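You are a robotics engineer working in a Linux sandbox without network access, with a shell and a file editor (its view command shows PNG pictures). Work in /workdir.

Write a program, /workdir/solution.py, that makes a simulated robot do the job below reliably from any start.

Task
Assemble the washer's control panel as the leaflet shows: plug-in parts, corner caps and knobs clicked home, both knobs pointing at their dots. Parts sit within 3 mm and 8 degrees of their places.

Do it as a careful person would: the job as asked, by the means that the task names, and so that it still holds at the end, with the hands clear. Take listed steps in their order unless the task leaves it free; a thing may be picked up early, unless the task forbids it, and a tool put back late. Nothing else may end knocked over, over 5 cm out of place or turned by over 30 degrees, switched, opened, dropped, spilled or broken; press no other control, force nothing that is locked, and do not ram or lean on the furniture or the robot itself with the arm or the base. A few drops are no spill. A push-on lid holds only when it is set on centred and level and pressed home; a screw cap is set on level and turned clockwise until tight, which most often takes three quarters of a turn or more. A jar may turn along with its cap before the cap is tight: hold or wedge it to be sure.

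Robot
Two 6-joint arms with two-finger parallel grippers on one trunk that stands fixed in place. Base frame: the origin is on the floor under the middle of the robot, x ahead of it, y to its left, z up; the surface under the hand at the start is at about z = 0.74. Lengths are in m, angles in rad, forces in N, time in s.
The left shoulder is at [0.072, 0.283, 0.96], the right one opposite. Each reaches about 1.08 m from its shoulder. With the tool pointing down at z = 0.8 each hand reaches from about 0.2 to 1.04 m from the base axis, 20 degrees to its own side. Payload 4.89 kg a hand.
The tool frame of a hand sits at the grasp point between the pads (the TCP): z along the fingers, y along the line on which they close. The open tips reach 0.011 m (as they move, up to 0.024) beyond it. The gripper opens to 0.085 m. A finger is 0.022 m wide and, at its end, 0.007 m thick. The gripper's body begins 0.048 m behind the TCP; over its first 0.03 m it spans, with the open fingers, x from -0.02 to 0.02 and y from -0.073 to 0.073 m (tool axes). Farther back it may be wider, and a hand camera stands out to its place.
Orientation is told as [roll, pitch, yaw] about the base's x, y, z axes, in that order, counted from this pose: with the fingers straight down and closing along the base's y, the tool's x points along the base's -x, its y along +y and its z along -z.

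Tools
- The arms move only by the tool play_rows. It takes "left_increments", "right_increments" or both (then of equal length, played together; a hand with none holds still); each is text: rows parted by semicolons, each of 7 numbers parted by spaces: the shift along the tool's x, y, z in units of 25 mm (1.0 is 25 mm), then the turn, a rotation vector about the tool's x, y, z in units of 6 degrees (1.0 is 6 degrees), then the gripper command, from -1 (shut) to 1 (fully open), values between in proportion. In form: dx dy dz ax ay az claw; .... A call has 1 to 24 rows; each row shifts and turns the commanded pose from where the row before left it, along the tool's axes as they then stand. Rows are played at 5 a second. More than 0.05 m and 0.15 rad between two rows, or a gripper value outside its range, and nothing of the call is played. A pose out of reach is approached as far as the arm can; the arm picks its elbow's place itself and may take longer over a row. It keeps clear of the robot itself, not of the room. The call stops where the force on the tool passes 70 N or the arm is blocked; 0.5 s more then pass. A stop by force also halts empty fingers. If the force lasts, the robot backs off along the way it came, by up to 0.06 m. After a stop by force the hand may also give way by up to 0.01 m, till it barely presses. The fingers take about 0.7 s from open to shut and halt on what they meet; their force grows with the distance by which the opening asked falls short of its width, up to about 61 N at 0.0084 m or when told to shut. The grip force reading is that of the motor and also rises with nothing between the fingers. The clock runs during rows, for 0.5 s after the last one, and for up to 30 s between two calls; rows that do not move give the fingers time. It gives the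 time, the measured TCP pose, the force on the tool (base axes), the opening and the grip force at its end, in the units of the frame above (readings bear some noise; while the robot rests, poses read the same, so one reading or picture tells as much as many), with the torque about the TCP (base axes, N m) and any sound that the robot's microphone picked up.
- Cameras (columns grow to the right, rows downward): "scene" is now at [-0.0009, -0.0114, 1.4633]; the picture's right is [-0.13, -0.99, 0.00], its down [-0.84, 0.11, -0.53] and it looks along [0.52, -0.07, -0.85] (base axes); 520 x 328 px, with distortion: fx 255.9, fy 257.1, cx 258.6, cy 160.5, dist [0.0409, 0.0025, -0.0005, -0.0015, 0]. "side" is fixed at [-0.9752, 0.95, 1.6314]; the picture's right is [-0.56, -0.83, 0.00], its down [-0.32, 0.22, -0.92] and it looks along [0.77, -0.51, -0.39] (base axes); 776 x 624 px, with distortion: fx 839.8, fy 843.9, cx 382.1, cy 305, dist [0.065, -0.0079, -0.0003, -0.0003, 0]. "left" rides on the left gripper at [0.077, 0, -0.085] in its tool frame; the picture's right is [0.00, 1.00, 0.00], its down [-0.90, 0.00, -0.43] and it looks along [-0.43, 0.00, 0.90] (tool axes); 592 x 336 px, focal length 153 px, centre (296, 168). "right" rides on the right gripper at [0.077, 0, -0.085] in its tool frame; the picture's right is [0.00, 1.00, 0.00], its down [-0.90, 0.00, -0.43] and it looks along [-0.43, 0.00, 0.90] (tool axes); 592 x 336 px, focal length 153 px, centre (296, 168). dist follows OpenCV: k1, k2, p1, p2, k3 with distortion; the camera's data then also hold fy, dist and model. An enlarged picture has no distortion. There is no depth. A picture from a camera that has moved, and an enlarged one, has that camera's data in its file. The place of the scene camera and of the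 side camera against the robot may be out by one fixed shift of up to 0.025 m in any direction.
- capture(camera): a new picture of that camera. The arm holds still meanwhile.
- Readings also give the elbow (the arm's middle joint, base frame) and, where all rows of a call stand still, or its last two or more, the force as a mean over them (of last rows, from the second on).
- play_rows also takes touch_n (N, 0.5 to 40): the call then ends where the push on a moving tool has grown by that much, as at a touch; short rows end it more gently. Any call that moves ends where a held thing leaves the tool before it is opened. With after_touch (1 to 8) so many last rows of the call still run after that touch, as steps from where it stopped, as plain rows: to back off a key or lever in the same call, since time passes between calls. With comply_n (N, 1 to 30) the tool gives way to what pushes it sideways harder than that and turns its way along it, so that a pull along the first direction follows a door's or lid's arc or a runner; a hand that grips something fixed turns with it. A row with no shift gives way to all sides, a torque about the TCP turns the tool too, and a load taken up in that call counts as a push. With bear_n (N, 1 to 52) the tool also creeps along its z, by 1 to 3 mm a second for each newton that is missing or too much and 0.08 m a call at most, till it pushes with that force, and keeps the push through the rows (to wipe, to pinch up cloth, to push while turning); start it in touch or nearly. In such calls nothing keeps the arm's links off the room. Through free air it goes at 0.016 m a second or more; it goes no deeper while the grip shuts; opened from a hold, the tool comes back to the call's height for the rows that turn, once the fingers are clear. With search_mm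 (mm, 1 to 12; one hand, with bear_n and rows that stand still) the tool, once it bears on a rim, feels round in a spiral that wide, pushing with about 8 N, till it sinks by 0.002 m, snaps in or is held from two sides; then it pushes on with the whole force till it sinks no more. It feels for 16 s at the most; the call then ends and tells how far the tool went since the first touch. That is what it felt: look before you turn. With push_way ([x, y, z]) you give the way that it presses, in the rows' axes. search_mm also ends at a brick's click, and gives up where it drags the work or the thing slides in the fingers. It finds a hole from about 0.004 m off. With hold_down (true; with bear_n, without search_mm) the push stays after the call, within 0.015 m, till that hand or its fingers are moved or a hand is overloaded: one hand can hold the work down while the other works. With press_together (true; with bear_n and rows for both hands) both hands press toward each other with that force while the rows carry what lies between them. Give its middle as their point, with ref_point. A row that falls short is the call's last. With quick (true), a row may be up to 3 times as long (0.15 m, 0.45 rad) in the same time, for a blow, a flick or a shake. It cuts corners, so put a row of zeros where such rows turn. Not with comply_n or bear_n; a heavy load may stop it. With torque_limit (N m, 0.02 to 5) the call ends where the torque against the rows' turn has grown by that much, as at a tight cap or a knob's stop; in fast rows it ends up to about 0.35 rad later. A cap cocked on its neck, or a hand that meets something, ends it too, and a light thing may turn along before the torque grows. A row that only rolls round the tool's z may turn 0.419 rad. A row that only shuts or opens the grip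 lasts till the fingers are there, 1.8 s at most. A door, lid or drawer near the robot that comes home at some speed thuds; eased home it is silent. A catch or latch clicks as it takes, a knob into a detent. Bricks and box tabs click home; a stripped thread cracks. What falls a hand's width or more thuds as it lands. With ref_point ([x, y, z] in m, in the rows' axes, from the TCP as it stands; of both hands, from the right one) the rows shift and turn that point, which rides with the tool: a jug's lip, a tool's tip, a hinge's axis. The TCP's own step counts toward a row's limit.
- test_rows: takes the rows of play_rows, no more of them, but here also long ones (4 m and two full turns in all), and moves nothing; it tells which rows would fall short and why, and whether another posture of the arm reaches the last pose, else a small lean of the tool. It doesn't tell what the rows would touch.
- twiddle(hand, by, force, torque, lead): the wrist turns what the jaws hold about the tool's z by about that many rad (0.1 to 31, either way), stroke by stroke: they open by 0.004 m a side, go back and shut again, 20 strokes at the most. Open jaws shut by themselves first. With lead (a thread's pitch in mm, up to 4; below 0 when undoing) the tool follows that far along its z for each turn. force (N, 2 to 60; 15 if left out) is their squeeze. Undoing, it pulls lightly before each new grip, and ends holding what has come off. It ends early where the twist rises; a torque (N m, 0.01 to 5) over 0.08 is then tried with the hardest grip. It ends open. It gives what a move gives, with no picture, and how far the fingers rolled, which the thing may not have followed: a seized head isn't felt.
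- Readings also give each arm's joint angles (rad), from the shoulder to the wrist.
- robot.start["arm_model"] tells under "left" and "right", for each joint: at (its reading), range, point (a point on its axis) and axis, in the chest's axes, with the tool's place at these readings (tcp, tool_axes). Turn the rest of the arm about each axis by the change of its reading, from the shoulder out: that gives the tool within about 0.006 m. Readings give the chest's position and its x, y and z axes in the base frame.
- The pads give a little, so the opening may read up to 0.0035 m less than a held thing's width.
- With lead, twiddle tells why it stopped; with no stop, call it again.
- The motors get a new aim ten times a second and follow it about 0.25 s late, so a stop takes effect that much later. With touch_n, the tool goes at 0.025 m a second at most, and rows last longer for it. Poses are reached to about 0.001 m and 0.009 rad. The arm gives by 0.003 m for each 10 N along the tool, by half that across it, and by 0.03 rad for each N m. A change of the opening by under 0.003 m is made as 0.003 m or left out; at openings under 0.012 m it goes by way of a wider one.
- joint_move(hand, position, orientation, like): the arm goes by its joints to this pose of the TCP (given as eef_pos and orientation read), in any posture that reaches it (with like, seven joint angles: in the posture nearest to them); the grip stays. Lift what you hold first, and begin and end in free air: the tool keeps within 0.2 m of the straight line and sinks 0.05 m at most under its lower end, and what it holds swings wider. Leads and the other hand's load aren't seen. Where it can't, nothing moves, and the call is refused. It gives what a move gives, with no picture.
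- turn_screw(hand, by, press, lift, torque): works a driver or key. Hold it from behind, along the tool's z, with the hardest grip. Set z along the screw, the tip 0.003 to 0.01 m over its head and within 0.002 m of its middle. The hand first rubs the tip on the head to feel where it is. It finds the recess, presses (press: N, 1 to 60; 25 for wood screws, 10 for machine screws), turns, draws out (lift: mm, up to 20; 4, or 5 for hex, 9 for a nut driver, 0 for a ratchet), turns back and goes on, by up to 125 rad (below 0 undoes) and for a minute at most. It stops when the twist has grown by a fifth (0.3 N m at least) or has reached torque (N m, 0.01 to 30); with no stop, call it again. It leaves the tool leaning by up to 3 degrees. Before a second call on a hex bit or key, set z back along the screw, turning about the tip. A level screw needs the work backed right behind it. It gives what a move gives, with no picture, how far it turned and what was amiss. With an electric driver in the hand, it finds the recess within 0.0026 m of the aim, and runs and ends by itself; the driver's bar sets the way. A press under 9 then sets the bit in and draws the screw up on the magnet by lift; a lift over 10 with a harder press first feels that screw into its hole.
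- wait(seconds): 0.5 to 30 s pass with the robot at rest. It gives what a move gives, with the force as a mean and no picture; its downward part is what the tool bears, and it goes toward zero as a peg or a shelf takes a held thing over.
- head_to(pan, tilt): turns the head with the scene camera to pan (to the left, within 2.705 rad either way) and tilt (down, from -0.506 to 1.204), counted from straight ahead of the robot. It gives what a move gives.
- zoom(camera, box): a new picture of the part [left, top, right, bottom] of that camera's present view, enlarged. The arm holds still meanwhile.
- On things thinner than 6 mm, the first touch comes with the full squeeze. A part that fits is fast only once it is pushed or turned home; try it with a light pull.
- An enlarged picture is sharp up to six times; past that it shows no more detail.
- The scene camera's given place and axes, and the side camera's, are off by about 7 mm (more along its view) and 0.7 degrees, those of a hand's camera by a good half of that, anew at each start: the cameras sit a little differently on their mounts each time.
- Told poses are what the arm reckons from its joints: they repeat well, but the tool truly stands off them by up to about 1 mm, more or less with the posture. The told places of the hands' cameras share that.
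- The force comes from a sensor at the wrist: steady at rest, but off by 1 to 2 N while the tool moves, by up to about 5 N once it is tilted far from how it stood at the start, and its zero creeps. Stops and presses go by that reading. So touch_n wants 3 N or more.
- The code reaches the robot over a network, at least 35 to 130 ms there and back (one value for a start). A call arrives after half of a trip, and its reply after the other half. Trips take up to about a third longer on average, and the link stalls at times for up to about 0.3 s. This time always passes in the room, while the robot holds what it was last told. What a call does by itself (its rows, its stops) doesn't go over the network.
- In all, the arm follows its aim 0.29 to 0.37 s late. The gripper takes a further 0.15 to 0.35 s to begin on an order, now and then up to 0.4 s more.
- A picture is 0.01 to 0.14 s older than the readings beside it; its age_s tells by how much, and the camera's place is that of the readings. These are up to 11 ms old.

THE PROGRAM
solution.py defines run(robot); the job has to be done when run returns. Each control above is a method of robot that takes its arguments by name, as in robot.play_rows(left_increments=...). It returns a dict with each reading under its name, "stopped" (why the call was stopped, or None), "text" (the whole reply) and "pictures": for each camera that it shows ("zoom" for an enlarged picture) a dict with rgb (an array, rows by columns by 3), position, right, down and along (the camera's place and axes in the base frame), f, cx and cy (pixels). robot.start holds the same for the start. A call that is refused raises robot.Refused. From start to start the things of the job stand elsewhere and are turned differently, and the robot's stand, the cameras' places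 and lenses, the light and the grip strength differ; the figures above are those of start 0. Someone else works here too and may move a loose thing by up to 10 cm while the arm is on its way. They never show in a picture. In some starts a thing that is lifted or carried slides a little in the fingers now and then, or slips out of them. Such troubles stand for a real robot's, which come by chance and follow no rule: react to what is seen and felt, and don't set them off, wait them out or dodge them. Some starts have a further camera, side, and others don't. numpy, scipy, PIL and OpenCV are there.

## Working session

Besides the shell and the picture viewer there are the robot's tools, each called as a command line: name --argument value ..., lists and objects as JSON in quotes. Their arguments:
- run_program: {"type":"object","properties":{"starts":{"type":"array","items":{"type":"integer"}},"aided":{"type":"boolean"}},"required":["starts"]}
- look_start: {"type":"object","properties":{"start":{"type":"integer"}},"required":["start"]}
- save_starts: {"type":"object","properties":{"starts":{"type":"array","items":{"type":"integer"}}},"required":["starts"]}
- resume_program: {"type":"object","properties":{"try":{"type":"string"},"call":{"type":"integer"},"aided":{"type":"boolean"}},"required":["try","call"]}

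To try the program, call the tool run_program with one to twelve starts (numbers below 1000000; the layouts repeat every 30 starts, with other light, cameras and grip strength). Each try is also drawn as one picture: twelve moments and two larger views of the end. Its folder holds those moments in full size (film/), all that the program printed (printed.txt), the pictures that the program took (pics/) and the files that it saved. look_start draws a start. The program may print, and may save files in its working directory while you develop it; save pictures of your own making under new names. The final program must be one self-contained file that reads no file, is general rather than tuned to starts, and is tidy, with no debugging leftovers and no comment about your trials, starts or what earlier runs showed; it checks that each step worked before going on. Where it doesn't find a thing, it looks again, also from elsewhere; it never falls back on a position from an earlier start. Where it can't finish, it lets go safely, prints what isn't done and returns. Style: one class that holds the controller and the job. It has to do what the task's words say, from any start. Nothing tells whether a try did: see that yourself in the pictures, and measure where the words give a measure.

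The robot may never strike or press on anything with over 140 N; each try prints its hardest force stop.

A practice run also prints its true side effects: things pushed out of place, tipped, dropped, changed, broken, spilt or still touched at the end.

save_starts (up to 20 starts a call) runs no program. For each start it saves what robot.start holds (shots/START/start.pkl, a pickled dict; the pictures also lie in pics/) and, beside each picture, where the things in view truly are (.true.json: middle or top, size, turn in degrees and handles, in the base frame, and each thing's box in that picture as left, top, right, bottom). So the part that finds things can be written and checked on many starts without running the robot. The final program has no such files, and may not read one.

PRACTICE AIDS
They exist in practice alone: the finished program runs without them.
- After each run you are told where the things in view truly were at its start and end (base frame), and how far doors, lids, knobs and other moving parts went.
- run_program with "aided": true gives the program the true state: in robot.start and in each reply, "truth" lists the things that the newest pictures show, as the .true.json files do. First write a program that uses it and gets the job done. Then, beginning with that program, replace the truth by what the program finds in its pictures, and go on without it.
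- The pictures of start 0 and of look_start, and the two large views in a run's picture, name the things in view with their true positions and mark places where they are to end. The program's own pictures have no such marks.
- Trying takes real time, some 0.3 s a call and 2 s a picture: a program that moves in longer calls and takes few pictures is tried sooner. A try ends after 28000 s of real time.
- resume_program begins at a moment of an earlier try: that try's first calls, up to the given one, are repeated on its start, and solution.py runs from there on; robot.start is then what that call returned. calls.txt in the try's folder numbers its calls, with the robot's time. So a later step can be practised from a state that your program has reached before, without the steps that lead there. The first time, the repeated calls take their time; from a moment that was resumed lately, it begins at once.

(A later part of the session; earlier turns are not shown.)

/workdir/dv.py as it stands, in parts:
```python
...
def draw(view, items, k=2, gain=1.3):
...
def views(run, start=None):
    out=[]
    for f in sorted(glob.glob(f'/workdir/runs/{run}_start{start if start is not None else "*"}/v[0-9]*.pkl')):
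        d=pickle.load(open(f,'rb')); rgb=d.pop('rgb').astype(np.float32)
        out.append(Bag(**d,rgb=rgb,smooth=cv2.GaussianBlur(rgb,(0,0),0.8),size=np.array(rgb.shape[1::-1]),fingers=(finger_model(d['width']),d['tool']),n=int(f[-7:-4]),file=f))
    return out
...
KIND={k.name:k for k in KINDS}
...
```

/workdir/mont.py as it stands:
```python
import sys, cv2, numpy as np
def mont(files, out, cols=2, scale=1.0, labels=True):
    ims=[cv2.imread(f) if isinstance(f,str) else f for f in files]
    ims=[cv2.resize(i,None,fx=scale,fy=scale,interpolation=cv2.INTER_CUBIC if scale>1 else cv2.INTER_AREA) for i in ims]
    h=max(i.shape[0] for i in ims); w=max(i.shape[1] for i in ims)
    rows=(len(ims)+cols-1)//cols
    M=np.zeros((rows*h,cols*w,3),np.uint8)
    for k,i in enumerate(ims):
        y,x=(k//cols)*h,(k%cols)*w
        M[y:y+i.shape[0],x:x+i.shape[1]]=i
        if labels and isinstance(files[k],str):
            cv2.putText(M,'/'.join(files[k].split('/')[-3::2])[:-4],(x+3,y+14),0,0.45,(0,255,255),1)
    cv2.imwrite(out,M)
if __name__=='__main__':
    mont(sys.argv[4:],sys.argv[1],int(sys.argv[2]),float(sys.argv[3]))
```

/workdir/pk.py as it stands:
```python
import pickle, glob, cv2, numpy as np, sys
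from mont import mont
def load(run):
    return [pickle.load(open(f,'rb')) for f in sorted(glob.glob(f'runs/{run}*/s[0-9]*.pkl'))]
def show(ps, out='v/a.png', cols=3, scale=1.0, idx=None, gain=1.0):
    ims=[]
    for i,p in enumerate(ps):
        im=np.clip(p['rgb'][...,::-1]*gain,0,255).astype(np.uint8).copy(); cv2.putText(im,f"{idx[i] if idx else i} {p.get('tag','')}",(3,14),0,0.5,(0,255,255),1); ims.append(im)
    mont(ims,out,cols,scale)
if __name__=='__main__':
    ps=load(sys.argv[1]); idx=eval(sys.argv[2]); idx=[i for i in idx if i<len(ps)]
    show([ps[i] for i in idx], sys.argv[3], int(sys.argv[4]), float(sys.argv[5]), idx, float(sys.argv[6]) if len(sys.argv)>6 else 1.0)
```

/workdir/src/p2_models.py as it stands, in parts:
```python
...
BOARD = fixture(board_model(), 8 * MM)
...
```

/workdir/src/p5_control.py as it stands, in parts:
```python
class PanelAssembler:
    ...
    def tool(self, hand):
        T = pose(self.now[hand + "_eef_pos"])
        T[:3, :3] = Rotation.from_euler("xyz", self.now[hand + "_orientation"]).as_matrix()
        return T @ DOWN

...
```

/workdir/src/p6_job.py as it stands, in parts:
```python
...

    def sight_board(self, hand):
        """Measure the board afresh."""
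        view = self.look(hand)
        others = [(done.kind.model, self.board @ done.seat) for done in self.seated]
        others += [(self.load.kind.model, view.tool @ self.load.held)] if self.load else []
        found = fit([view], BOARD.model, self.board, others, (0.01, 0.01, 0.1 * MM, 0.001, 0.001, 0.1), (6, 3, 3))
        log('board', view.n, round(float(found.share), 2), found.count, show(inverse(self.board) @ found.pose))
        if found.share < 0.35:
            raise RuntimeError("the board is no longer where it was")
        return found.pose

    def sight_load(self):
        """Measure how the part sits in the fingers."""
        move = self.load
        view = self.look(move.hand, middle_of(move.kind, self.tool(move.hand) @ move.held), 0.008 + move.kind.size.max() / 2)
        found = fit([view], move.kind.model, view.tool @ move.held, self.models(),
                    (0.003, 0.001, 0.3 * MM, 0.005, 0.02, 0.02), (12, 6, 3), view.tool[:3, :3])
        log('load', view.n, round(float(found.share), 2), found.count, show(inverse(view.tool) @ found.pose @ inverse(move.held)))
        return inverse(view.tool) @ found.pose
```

```bash
cd /workdir && cat runs/009_start0/log.txt | cut -c1-330
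```

```text
  25.1 right board [503.1 -44.2 740. ] [ -0.   -0.  -90.5] mount [-1.4 -0.6 -0.1] [-0.5 -0.  -0.3]
  59.1 left board [502.3 -43.9 740. ] [ -0.   -0.  -90.5] mount [-2.4 -1.4  7.2] [ 0.2  0.1 -0.3]
 101.2 fascia [341.2 -43.8 740. ] [ -0.   -0.  -94.2] leaflet [ 707.9 -105.9  740. ] [  0.    0.  -88.5]
 101.2   blob [ 0.371 -0.384] 0.5 knob
 101.2   blob [ 0.425 -0.331] 1.3 green button
 101.2   blob [ 0.519 -0.263] 0.2 knob
 101.2   blob [ 0.525 -0.421] 0.8 white button
 101.2   blob [ 0.576 -0.372] 0.4 white button
 101.2   blob [ 0.593 -0.266] 1.3 fuse
 101.2   blob [ 0.619 -0.197] 1.1 knob
 101.2   blob [ 0.036 -0.572] 4.5 corner cap
 101.2   blob [ 0.051 -0.556] 3.5 corner cap
 101.2   blob [ 0.091 -0.417] 2.7 buzzer
 101.2   blob [ 0.152 -0.557] 2.6 buzzer
 101.2   blob [ 0.159 -0.403] 2.3 buzzer
 101.2   blob [ 0.221 -0.555] 4.1 display
 101.2   blob [ 0.226 -0.306] 4.8 red button
 101.2   blob [ 0.285 -0.213] 0.8 corner cap
 101.2   blob [0.161 0.057] 2.5 buzzer
 101.2   blob [ 0.189 -0.03 ] 4.5 buzzer
 101.2   blob [0.214 0.007] 3.7 fuse
 101.2   blob [ 0.206 -0.064] 0.7 corner cap
 101.2   blob [0.291 0.197] 1.1 yellow relay
 101.2   blob [0.439 0.058] 4.5 red button
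 101.2   blob [0.414 0.169] 0.4 corner cap
 101.2   blob [0.469 0.146] 0.6 orange relay
 101.2   blob [0.492 0.195] 0.3 corner cap
 101.2   blob [0.58  0.218] 0.6 display
 101.2   blob [0.6   0.036] 0.8 white button
 101.2   blob [0.608 0.087] 1.1 blue relay
 101.2   blob [0.648 0.024] 0.3 corner cap
 101.2   blob [0.504 0.243] 1.1 corner cap
 101.2   blob [0.581 0.285] 0.4 fuse
 101.2   blob [0.672 0.23 ] 0.9 buzzer
 101.2   blob [0.129 0.423] 1.8 display
 101.2   blob [0.141 0.569] 2.3 buzzer
 106.9 examine yellow relay 19 [(0.98, [0.4, 0.9, 0.0]), (0.77, [-0.4, -0.9, 0.0]), (0.52, [0.4, 0.9, 0.0]), (0.51, [-0.4, -0.9, 0.0]), (0.49, [0.9, -0.3, 0.0]), (0.45, [0.9, -0.3, 0.0]), (0.41, [-0.9, 0.3, 0.0]), (0.39, [-0.9, 0.3, 0.0]), (0.39, [0.0, 0.0, -1.0]), (0.28, [0.0, 0.0, 1.0]), (0.27, [0.0, 0.0, 1.0]), (0.27, [0.0, -
 112.2   mark 20 0.98 0.25
 112.2 plan yellow relay left [289.2 186.9 749.4] [ 21.4 115.8 115.8] -> [293.1 197.1 740. ] [ -0.   0. 129.] score 14.3 w 0.02 cpu 0.1
 119.7 pick 21 0.58 185 [ 0.5  0.2 -0.5] [ 0.  -0.1 -0. ]
 124.9 gripped 0.02 61.2 [-0.6, 0.7, 2.7]
 131.2 put True [ 0.5 -1.6  1.4] [-0.1 -0.1  0. ] 0.02 [-1.3, 0.9, -0.4]
 136.4 examine yellow relay 23 [(0.98, [0.0, 0.0, 1.0]), (0.73, [0.0, 0.0, -1.0]), (0.68, [0.6, -0.8, 0.0]), (0.59, [-0.6, 0.8, 0.0]), (0.5, [0.0, -0.0, -1.0]), (0.44, [0.6, -0.8, 0.0]), (0.42, [-0.6, 0.8, 0.0]), (0.4, [0.0, 0.0, 1.0]), (0.39, [0.8, 0.6, 0.0]), (0.37, [-0.8, -0.6, 0.0])]
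 136.4   mark 23 0.98 0.283
 136.4 plan yellow relay left [292.6 199.4 741.3] [  0.    0.  129.2] -> [497.3  78.1 752.3] [  0.    0.  179.5] score 8.2 w 0.017 cpu 0.0
 140.3 pick 24 1.0 254 [ 0.5 -0.2 -0.3] [0. 0. 0.]
 145.5 gripped 0.0168 60.4 [-0.1, 0.4, 0.0]
 148.3 board 25 0.75 1007 [ 0.   0.9 -0.5] [ 0.1  0.1 -0. ]
 148.3 load 26 0.88 265 [-0.6  0.1 -0.6] [ 0.3 -0.2 -0.3]
 149.7 hover [-1.1 -1.3 17.5] [-0.2  0.2 -0.2] F [-0.2, 0.3, -0.1] w 0.0168 {'stopped': None, "left joints allow a turn about the tool's z of": [3.316, -2.618]}
 149.7 load 27 0.87 271 [-0.2 -0.1  0.1] [-0.1  0.4 -0.2]
 151.3 lowered True [-0.9 -0.9  8.4] [-0.3  0.1 -0.2] F [-0.3, 0.5, 0.4] w 0.0168 {'stopped': "stopped in row 5 (left hand): the force on the tool changed by as much as was asked; the commanded pose now lies on the row's line, as far along as the tool got", 'stopped in row 5 (left hand)': "the force on the tool changed by as muc
 152.7 bear 8 [-1.  -0.9  8.4] [-0.4  0.1 -0.2] F [-2.1, 1.5, 8.8] w 0.0168 {'stopped': None, 'left_mean force': [-1.43, 1.13, 7.61], "left joints allow a turn about the tool's z of": [3.316, -2.618]}
 154.2 bear 16 [-1.  -0.8  8.4] [-0.5  0.1 -0.2] F [-2.6, 1.7, 15.4] w 0.0168 {'stopped': None, 'left_mean force': [-2.96, 1.82, 14.63], "left joints allow a turn about the tool's z of": [3.316, -2.618]}
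 155.6 bear 30 [-1.2 -0.6  8.2] [-0.3  0.3  0. ] F [-6.6, 0.8, 28.3] w 0.0168 {'stopped': None, 'left_mean force': [-6.26, 2.29, 27.03], "left joints allow a turn about the tool's z of": [3.316, -2.618]}
 157.1 bear 45 [-1.2 -0.4  7.5] [-0.6  0.5 -0. ] F [-11.7, 3.2, 46.0] w 0.0172 {'stopped': None, 'left_mean force': [-10.45, 2.05, 41.83], "left joints allow a turn about the tool's z of": [3.316, -2.618]}
 157.1 clock: 157.1
left_eef_pos: [0.4983, 0.0779, 0.7926]
left_orientation: [0.018, -0.01, -0.011]
left_contact_force: [-11.7, 3.2, 46.0]
left_mean force: [-10.45, 2.05, 41.83]
left_torque: [0.32, 0.15, 0.07]
left_grip_width: 0.0172
left_grasp_force: 60.5
left_joint angles: [0.428, 0.473, 0.0, 1.986, 2.461, 1.59, 0.417]
left_elbow: [0.233, 0.3331, 1.338]
right_eef_pos: [0.3999, -0.504, 1.0694]
right_orientation: [0.002, 0.0, -0.63]
right_contact_force: [0.3, 0.3, -0.5]
right_mean force: [0.06, 0.34, -0.23]
right_torque: [-0.04, 0.04, 0.0]
right_grip_width: 0.0852
right_grasp_force: 0.1
right_joint angles: [-0.635, -0.4, 0.0, 2.073, 1.674, 1.569, -0.003]
right_elbow: [-0.0691, -0.316, 1.3511]
left joints allow a turn about the tool's z of: [3.316, -2.618]
chest position: [-0.0009, -0.0002, 0.9602]
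chest axes: [[1.0, 0.0, 0.001], [0.0, 1.0, 0.0001], [-0.001, -0.0001, 1.0]]
head pan, tilt: [-0.134, 1.018]
 157.1 load 28 0.7 327 [-0.3 -0.5 -0.2] [-1.2  0.8  0.6]
 159.4 open [-1.4 -0.4  7.6] [-0.6  0.4 -0. ] F [0.1, 0.4, 0.3] w 0.0237 {'stopped': None, 'left_mean force': [-0.24, 0.37, 0.27], "left joints allow a turn about the tool's z of": [3.316, -2.618]}
 161.5 seen 29 0.13338907 [-0.4  1.  -2.2] [ 2.6 -1.8 16.4]
 163.2 examine orange relay 31 [(0.92, [-0.7, -0.7, 0.0]), (0.75, [0.7, 0.7, 0.0]), (0.59, [-0.7, -0.7, 0.0]), (0.55, [0.7, -0.7, 0.0]), (0.47, [0.7, 0.7, 0.0]), (0.41, [0.7, -0.7, 0.0]), (0.38, [0.0, 0.0, -1.0]), (0.31, [0.0, 0.0, 1.0]), (0.3, [-0.7, 0.7, 0.0]), (0.28, [0.0, -0.0, -1.0]), (0.25, [0.0, 0.0, 1.0])]
 166.9   mark 32 1.0 0.472
 166.9 plan orange relay left [476.8 153.2 749.3] [ 84.3 -37.3 -37.3] -> [536.  137.7 748.5] [  39.7 -102.6 -102.6] score 14.4 w 0.02 cpu 0.9
 169.4 pick 33 1.0 226 [ 0.3 -0.1 -0.3] [ 0. -0. -0.]
 174.8 gripped 0.02 61.2 [-0.4, 0.4, 0.6]
 180.8 put True [0.3 0.4 0.5] [-0.3  0.2  0.1] 0.02 [0.1, 0.5, 0.5]
 185.7 examine orange relay 35 [(0.82, [-0.7, 0.7, 0.0]), (0.74, [0.7, -0.7, 0.0]), (0.55, [0.7, 0.7, 0.0]), (0.47, [-0.7, 0.7, 0.0]), (0.44, [0.0, -0.0, -1.0]), (0.44, [0.7, -0.7, 0.0]), (0.42, [0.7, 0.7, 0.0]), (0.33, [0.0, 0.0, -1.0]), (0.31, [0.0, 0.0, 1.0]), (0.3, [-0.7, -0.7, 0.0]), (0.27, [0.0, 0.0, 1.0]), (0.26, [-0.8, -
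 189.5   mark 36 0.99 0.408
 189.5 plan orange relay left [534.5 139.3 749.4] [  40.  -102.4 -102.4] -> [447.1 207.4 740. ] [ 0.   0.  12.7] score 13.5 w 0.02 cpu 0.1
 191.9 pick 37 1.0 283 [ 0.2 -0.8  0.1] [0.  0.1 0. ]
 197.1 gripped 0.02 60.3 [-1.6, 0.7, 0.7]
 205.9 put True [-0.1 -0.9  2.6] [ 0.1  0.2 -0.3] 0.02 [-1.3, 1.4, 2.8]
 212.9 examine orange relay 39 [(1.0, [0.0, 0.0, 1.0]), (0.71, [0.0, -0.0, -1.0]), (0.6, [1.0, 0.2, 0.0]), (0.6, [-1.0, -0.2, 0.0]), (0.57, [-0.2, 1.0, 0.0]), (0.4, [1.0, 0.2, 0.0]), (0.36, [0.2, -1.0, 0.0]), (0.35, [0.0, 0.0, 1.0]), (0.33, [-0.2, 1.0, 0.0]), (0.29, [0.0, 0.0, -1.0]), (0.29, [-1.0, -0.2, 0.0])]
 212.9   mark 39 1.0 0.415
 212.9 plan orange relay left [445.7 208.5 741.2] [ 0.   0.  12.7] -> [ 526.7 -106.2  751.8] [  0.1  -0.  -90.5] score 7.9 w 0.017 cpu 0.1
 216.0 pick 40 1.0 255 [-0.5  0.1 -0.3] [ 0.   0.  -0.1]
 221.2 gripped 0.0168 61.0 [0.2, 0.6, -0.1]
 225.7 board 41 0.68 1395 [ 0. -1.  0.] [ 0.1 -0.  -0.1]
 225.7 load 42 0.8 274 [-0.6  0.1 -0.1] [-0.1  0.1 -0.5]
 227.1 hover [-0.3  0.6 15.7] [ 0. -0.  0.] F [0.2, 0.4, 0.5] w 0.0168 {'stopped': None, "left joints allow a turn about the tool's z of": [2.094, -3.84]}
 227.1 load 43 0.8 269 [ 0.1 -0.1 -0.2] [-0.3 -0.  -0.1]
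 228.6 lowered True [0.3 0.6 6.7] [0.  0.1 0. ] F [0.3, 0.2, -1.0] w 0.0168 {'stopped': "stopped in row 5 (left hand): the force on the tool changed by as much as was asked; the commanded pose now lies on the row's line, as far along as the tool got", 'stopped in row 5 (left hand)': "the force on the tool changed by as much as w
 230.0 bear 8 [0.3 0.6 6.4] [0.  0.1 0. ] F [-1.8, 2.2, 6.9] w 0.0168 {'stopped': None, 'left_mean force': [-1.9, 2.37, 7.19], "left joints allow a turn about the tool's z of": [2.094, -3.84]}
 231.5 bear 16 [0.4 0.5 5.6] [0.  0.1 0. ] F [-4.1, 4.3, 16.9] w 0.0168 {'stopped': None, 'left_mean force': [-3.57, 3.87, 14.09], "left joints allow a turn about the tool's z of": [2.094, -3.84]}
 232.9 bear 30 [0.4 0.8 1.3] [ 0.1 -0.   0. ] F [-6.2, 6.2, 24.6] w 0.0168 {'stopped': None, 'heard': 'snap', 'left_mean force': [-6.01, 6.14, 23.89], "left joints allow a turn about the tool's z of": [2.094, -3.84]}
 234.3 bear 45 [0.4 0.8 1.2] [0.1 0.1 0. ] F [-10.7, 10.7, 45.0] w 0.0168 {'stopped': None, 'left_mean force': [-9.86, 9.82, 40.89], "left joints allow a turn about the tool's z of": [2.094, -3.84]}
 234.3 load 44 0.78 200 [-1.   0.1  1.5] [ 0.4 -1.8  0. ]
 236.7 open [0.4 0.9 1.3] [0.  0.1 0. ] F [-0.2, 0.5, 0.5] w 0.0237 {'stopped': None, 'left_mean force': [-0.33, 0.54, 0.33], "left joints allow a turn about the tool's z of": [2.094, -3.84]}
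 237.8 TROUBLE the left arm did not get there (it fell short)
```

```bash
cd /workdir && tail -14 runs/009_start0/calls.txt | cut -c1-260; python3 - <<'E'
from dv import *
V=views('009'); ims=[]
for i in (21,24,25,26,27,28,29,42,43,44,37,41):
    v=V[i]; items=[]
    if v.load and 'sight_load' in v.tag: items=[(KIND[v.load[0]].model,v.tool@v.load[1],[(BOARD.model,v.board)])]
    if 'sight_board' in v.tag: items=[(BOARD.model,v.board,[])]
    im=draw(v,items,1.0,1.3); cv2.putText(im,f"{v.n} {v.tag[-30:]}",(3,14),0,0.5,(0,255,255),1); ims.append(im)
mont(ims,'v/a.png',3,1.0)
E
```

```text
124 221.2 s play_rows
125 225.7 s play_rows
126 225.7 s zoom
127 225.8 s zoom
128 227.1 s play_rows
129 227.1 s zoom
130 228.6 s play_rows
131 230.0 s play_rows
132 231.5 s play_rows
133 232.9 s play_rows
134 234.3 s play_rows
135 234.4 s zoom
136 236.7 s play_rows
137 237.8 s play_rows
```

View /workdir/v/a.png

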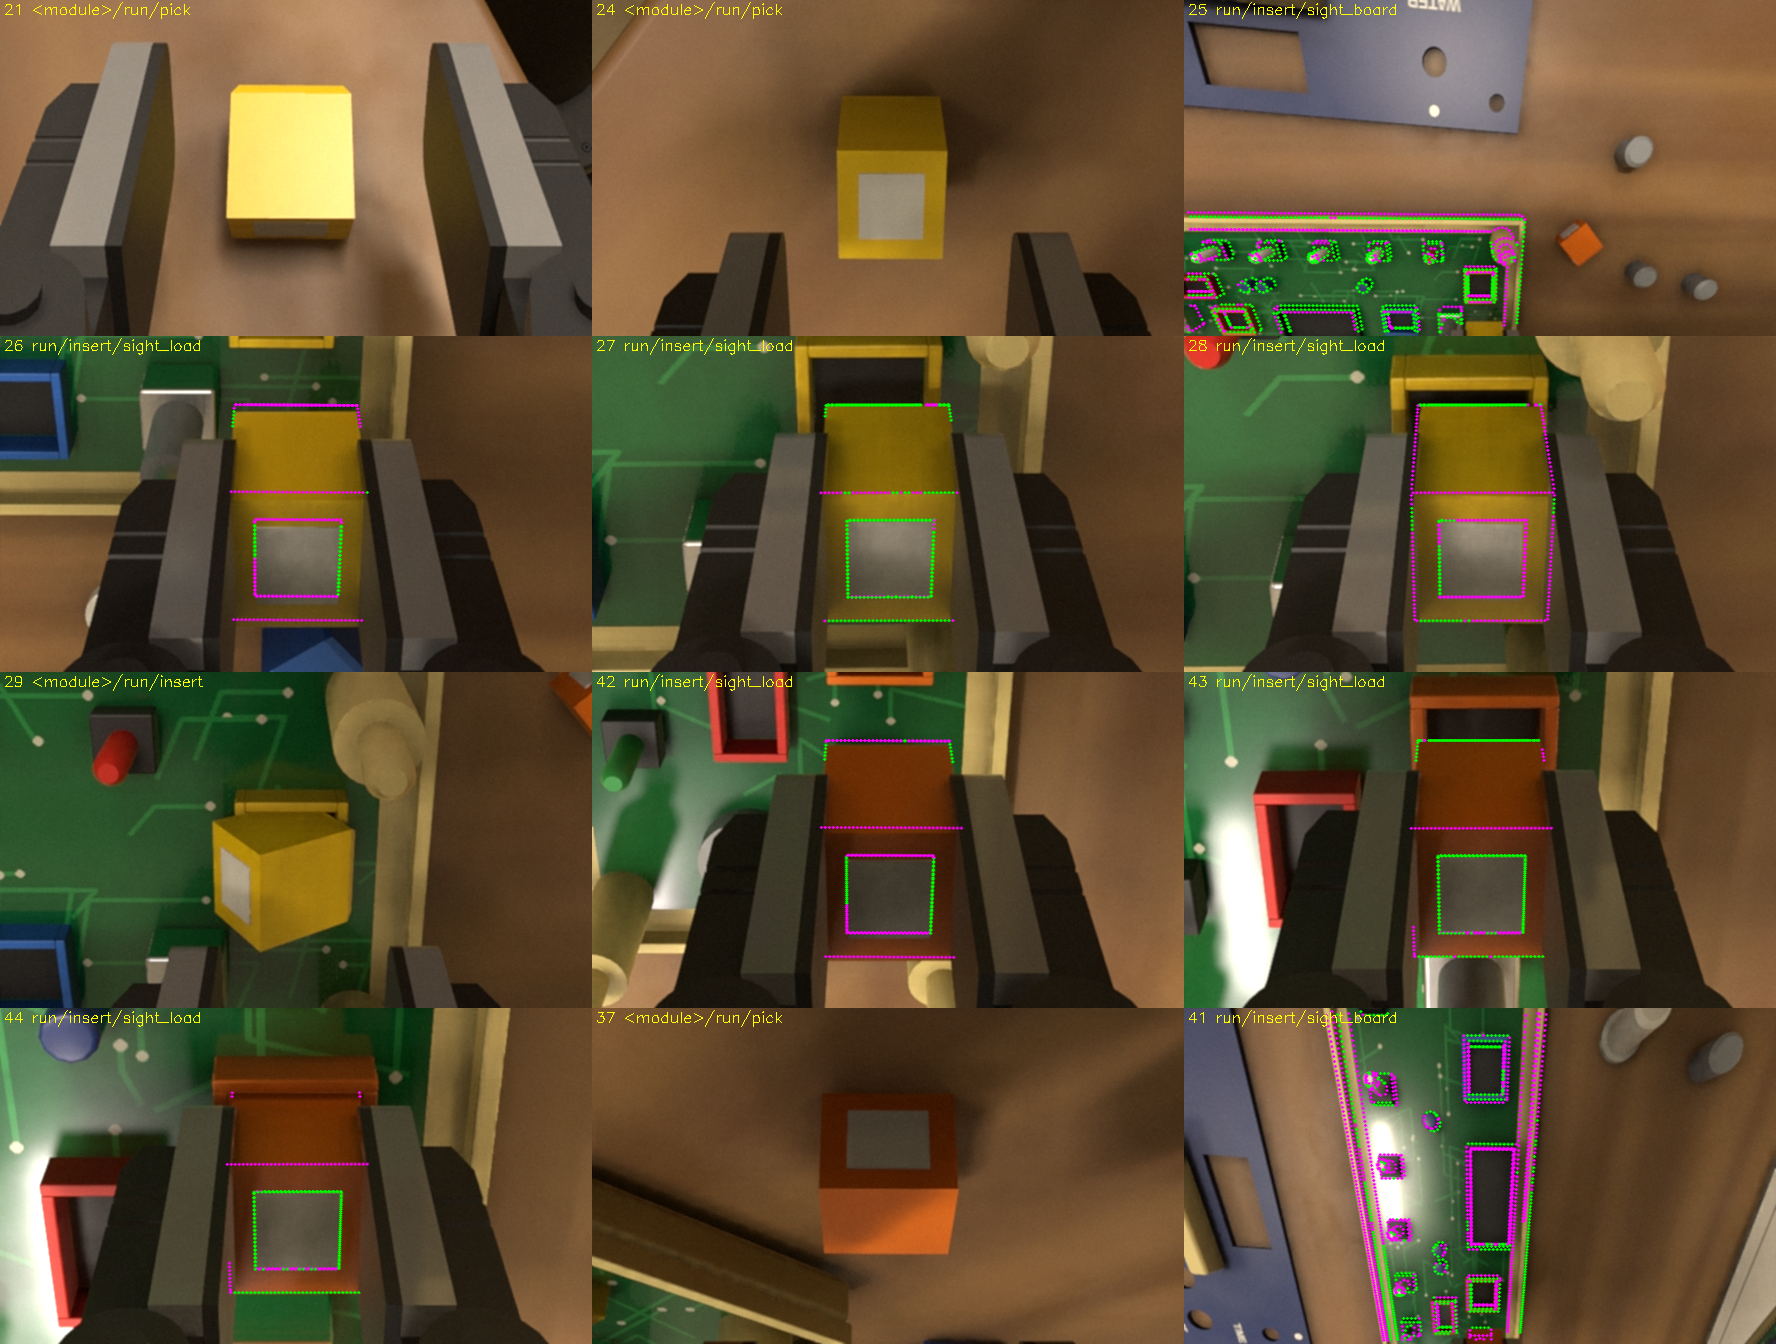

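```bash
cd /workdir && cat > solution.py <<'E'
import numpy as np
def run(robot):
    h='left'
    def p(tag,r): print(tag, r['clock'], r[h+'_eef_pos'], r[h+'_orientation'], r[h+'_contact_force'], r['stopped'], file=open('log.txt','a')); return r
    p('start',robot.start)
    p('wait',robot.wait(seconds=1))
    def rows(s,**k): return robot.play_rows(left_increments=s,**k)
    p('open',rows('0 0 0 0 0 0 -0.44;0 0 0 0 0 0 -0.44'))
    for i in range(4): p('up10',rows('0 0 -0.4 0 0 0 -0.44;0 0 0 0 0 0 -0.44'))
    r=p('up40',rows('0 0 -1.6 0 0 0 -0.44;0 0 0 0 0 0 -0.44'))
    for i in range(10): r=p('x.3',rows('0.012 0 0 0 0 0 -0.44;0 0 0 0 0 0 -0.44'))
    P=np.array(r[h+'_eef_pos']); O=np.array(r[h+'_orientation'])
    for i in range(1,9):
        t=P+np.array([0.0003,-0.0002,0.0])*i; o=O*[0,0,1]+[0,0,0.002*i]
        try: r=robot.joint_move(hand=h,position=list(map(float,t)),orientation=list(map(float,o)))
        except robot.Refused as e: print(e); break
        p('jm %s %s'%(np.round((r[h+'_eef_pos']-t)*1000,1),np.round((r[h+'_orientation']-o)*1000)),r)
    p('still',rows('0 0 0 0 0 0 -0.44;0 0 0 0 0 0 -0.44'))
    for i in range(3): p('dn10',rows('0 0 0.4 0 0 0 -0.44;0 0 0 0 0 0 -0.44'))
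E
```

```text
(no output)
```

resume_program --try "009_start0" --call 134

```text
start 0: the program ran to its end; ended at 265 s after 29 calls; force stops 0; side effects: none; picture: runs/010_start0/film.png
truly, at the start (base frame, m): control board middle [0.504, -0.045, 0.768], turned -91.0 degrees; power button middle [0.594, -0.268, 0.756], turned -103.0 degrees; programme button middle [0.602, 0.034, 0.756], turned -78.0 degrees; programme button middle [0.578, -0.373, 0.756], turned -45.0 degrees; programme button middle [0.62, -0.2, 0.756], turned -17.0 degrees; programme button middle [0.527, -0.422, 0.756], turned 124.0 degrees; start button middle [0.427, -0.331, 0.756], turned -76.0 degrees; panel fascia middle [0.341, -0.045, 0.75], turned -95.0 degrees; motor relay middle [0.61, 0.086, 0.748], turned 37.0 degrees; pump relay middle [0.471, 0.145, 0.748], turned -48.0 degrees; valve relay middle [0.294, 0.195, 0.748], turned -111.0 degrees; fuse carrier middle [0.582, 0.283, 0.745], turned -140.0 degrees; display module middle [0.582, 0.216, 0.752], turned 115.0 degrees; round buzzer middle [0.673, 0.228, 0.749], turned -39.0 degrees; corner cap middle [0.651, 0.023, 0.748], turned 37.0 degrees; corner cap middle [0.495, 0.195, 0.748], turned 87.0 degrees
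truly, at the end (base frame, m): control board middle [0.503, -0.045, 0.768], turned -91.0 degrees; power button middle [0.594, -0.268, 0.756], turned -103.0 degrees; programme button middle [0.602, 0.034, 0.756], turned -78.0 degrees; programme button middle [0.578, -0.373, 0.756], turned -45.0 degrees; programme button middle [0.62, -0.2, 0.756], turned -17.0 degrees; programme button middle [0.527, -0.422, 0.756], turned 124.0 degrees; start button middle [0.427, -0.331, 0.756], turned -76.0 degrees; panel fascia middle [0.341, -0.045, 0.75], turned -95.0 degrees; motor relay middle [0.61, 0.086, 0.748], turned 37.0 degrees; pump relay middle [0.526, -0.108, 0.763], turned -91.0 degrees; valve relay middle [0.499, 0.076, 0.764], turned -91.0 degrees; fuse carrier middle [0.582, 0.283, 0.745], turned -140.0 degrees; display module middle [0.582, 0.216, 0.752], turned 115.0 degrees; round buzzer middle [0.673, 0.228, 0.749], turned -39.0 degrees; corner cap middle [0.651, 0.023, 0.748], turned 37.0 degrees; corner cap middle [0.495, 0.195, 0.748], turned 87.0 degrees
```

```bash
cd /workdir && cat runs/010*/log.txt
```

```text
start 234.3 [0.5261, -0.1063, 0.7859] [0.005, 0.002, -1.588] [-10.7, 10.7, 45.0] None
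wait 235.9 [0.5262, -0.1063, 0.7859] [0.005, 0.0, -1.588] [-10.6, 10.3, 45.0] None
open 238.2 [0.5264, -0.1064, 0.786] [0.003, 0.002, -1.588] [-0.1, 0.8, 0.3] None
up10 239.2 [0.5257, -0.1062, 0.7769] [0.002, 0.0, -1.588] [-0.5, 1.3, 6.0] None
up10 240.3 [0.5256, -0.106, 0.7852] [0.003, 0.002, -1.588] [0.1, 0.8, -0.3] None
up10 241.3 [0.5255, -0.1061, 0.7949] [0.003, 0.002, -1.588] [0.2, 0.3, -0.3] None
up10 242.3 [0.5257, -0.1061, 0.8049] [0.003, 0.0, -1.588] [0.1, 0.5, -0.2] None
up40 243.4 [0.5254, -0.1061, 0.8448] [0.003, 0.002, -1.588] [-0.2, 0.2, -0.7] None
x.3 244.4 [0.5254, -0.1061, 0.8447] [0.003, 0.002, -1.588] [-0.3, 0.4, -0.3] None
x.3 245.5 [0.5258, -0.1053, 0.845] [0.003, 0.0, -1.588] [-0.2, 0.3, -0.6] None
x.3 246.5 [0.5258, -0.1053, 0.8449] [0.003, 0.002, -1.588] [-0.1, 0.7, -0.4] None
x.3 247.6 [0.5257, -0.1053, 0.8449] [0.003, 0.002, -1.588] [-0.2, 0.5, -0.5] None
x.3 248.6 [0.5257, -0.1053, 0.8449] [0.003, 0.002, -1.588] [-0.3, 0.4, -0.4] None
x.3 249.7 [0.526, -0.1041, 0.8449] [0.003, 0.0, -1.588] [-0.1, 0.5, -0.4] None
x.3 250.7 [0.526, -0.1041, 0.8448] [0.003, 0.002, -1.588] [-0.3, 0.6, -0.3] None
x.3 251.8 [0.526, -0.1041, 0.8448] [0.003, 0.002, -1.588] [0.1, 0.3, -0.1] None
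x.3 252.8 [0.5261, -0.1031, 0.8448] [0.003, 0.0, -1.588] [-0.1, 0.5, -0.2] None
x.3 253.9 [0.526, -0.1031, 0.8448] [0.003, 0.002, -1.588] [0.2, 0.5, -0.1] None
jm [-0.3  0.2  0. ] [ 3.  2. -2.] 254.7 [0.526, -0.1031, 0.8448] [0.003, 0.002, -1.588] [-0.1, 0.5, 0.2] None
jm [-0.6  0.4  0. ] [ 3.  2. -4.] 255.6 [0.526, -0.1031, 0.8448] [0.003, 0.002, -1.588] [-0.1, 0.5, 0.0] None
jm [ 0.2  0.5 -0.1] [3. 2. 3.] 256.4 [0.5271, -0.1032, 0.8447] [0.003, 0.002, -1.579] [-0.3, 0.5, -0.1] None
jm [-0.2  0.7  0. ] [3. 0. 1.] 257.2 [0.527, -0.1032, 0.8448] [0.003, 0.0, -1.579] [-0.2, 0.4, -0.2] None
jm [-0.5 -0.2  0.1] [ 3.  2. -1.] 258.1 [0.527, -0.1043, 0.8449] [0.003, 0.002, -1.579] [0.0, 0.6, -0.1] None
jm [ 0.2  0.  -0.1] [ 3.  2. -3.] 258.9 [0.528, -0.1043, 0.8447] [0.003, 0.002, -1.579] [-0.6, 0.9, -0.1] None
jm [-0.1  0.1  0. ] [ 3.  2. -5.] 259.8 [0.528, -0.1044, 0.8448] [0.003, 0.002, -1.579] [-0.4, 0.7, -0.3] None
jm [-0.4  0.3  0. ] [4. 0. 1.] 260.6 [0.528, -0.1044, 0.8448] [0.004, 0.0, -1.571] [-0.6, 0.5, -0.3] None
still 261.7 [0.528, -0.1043, 0.8448] [0.004, 0.0, -1.571] [-0.3, 0.7, -0.3] None
dn10 262.7 [0.528, -0.1044, 0.8344] [0.004, 0.002, -1.571] [-0.1, 0.7, 0.6] None
dn10 263.8 [0.5283, -0.1046, 0.8249] [0.004, 0.002, -1.571] [-0.3, 0.5, 0.0] None
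dn10 264.8 [0.5282, -0.1045, 0.8144] [0.004, 0.002, -1.571] [-0.3, 0.7, 0.7] None
```

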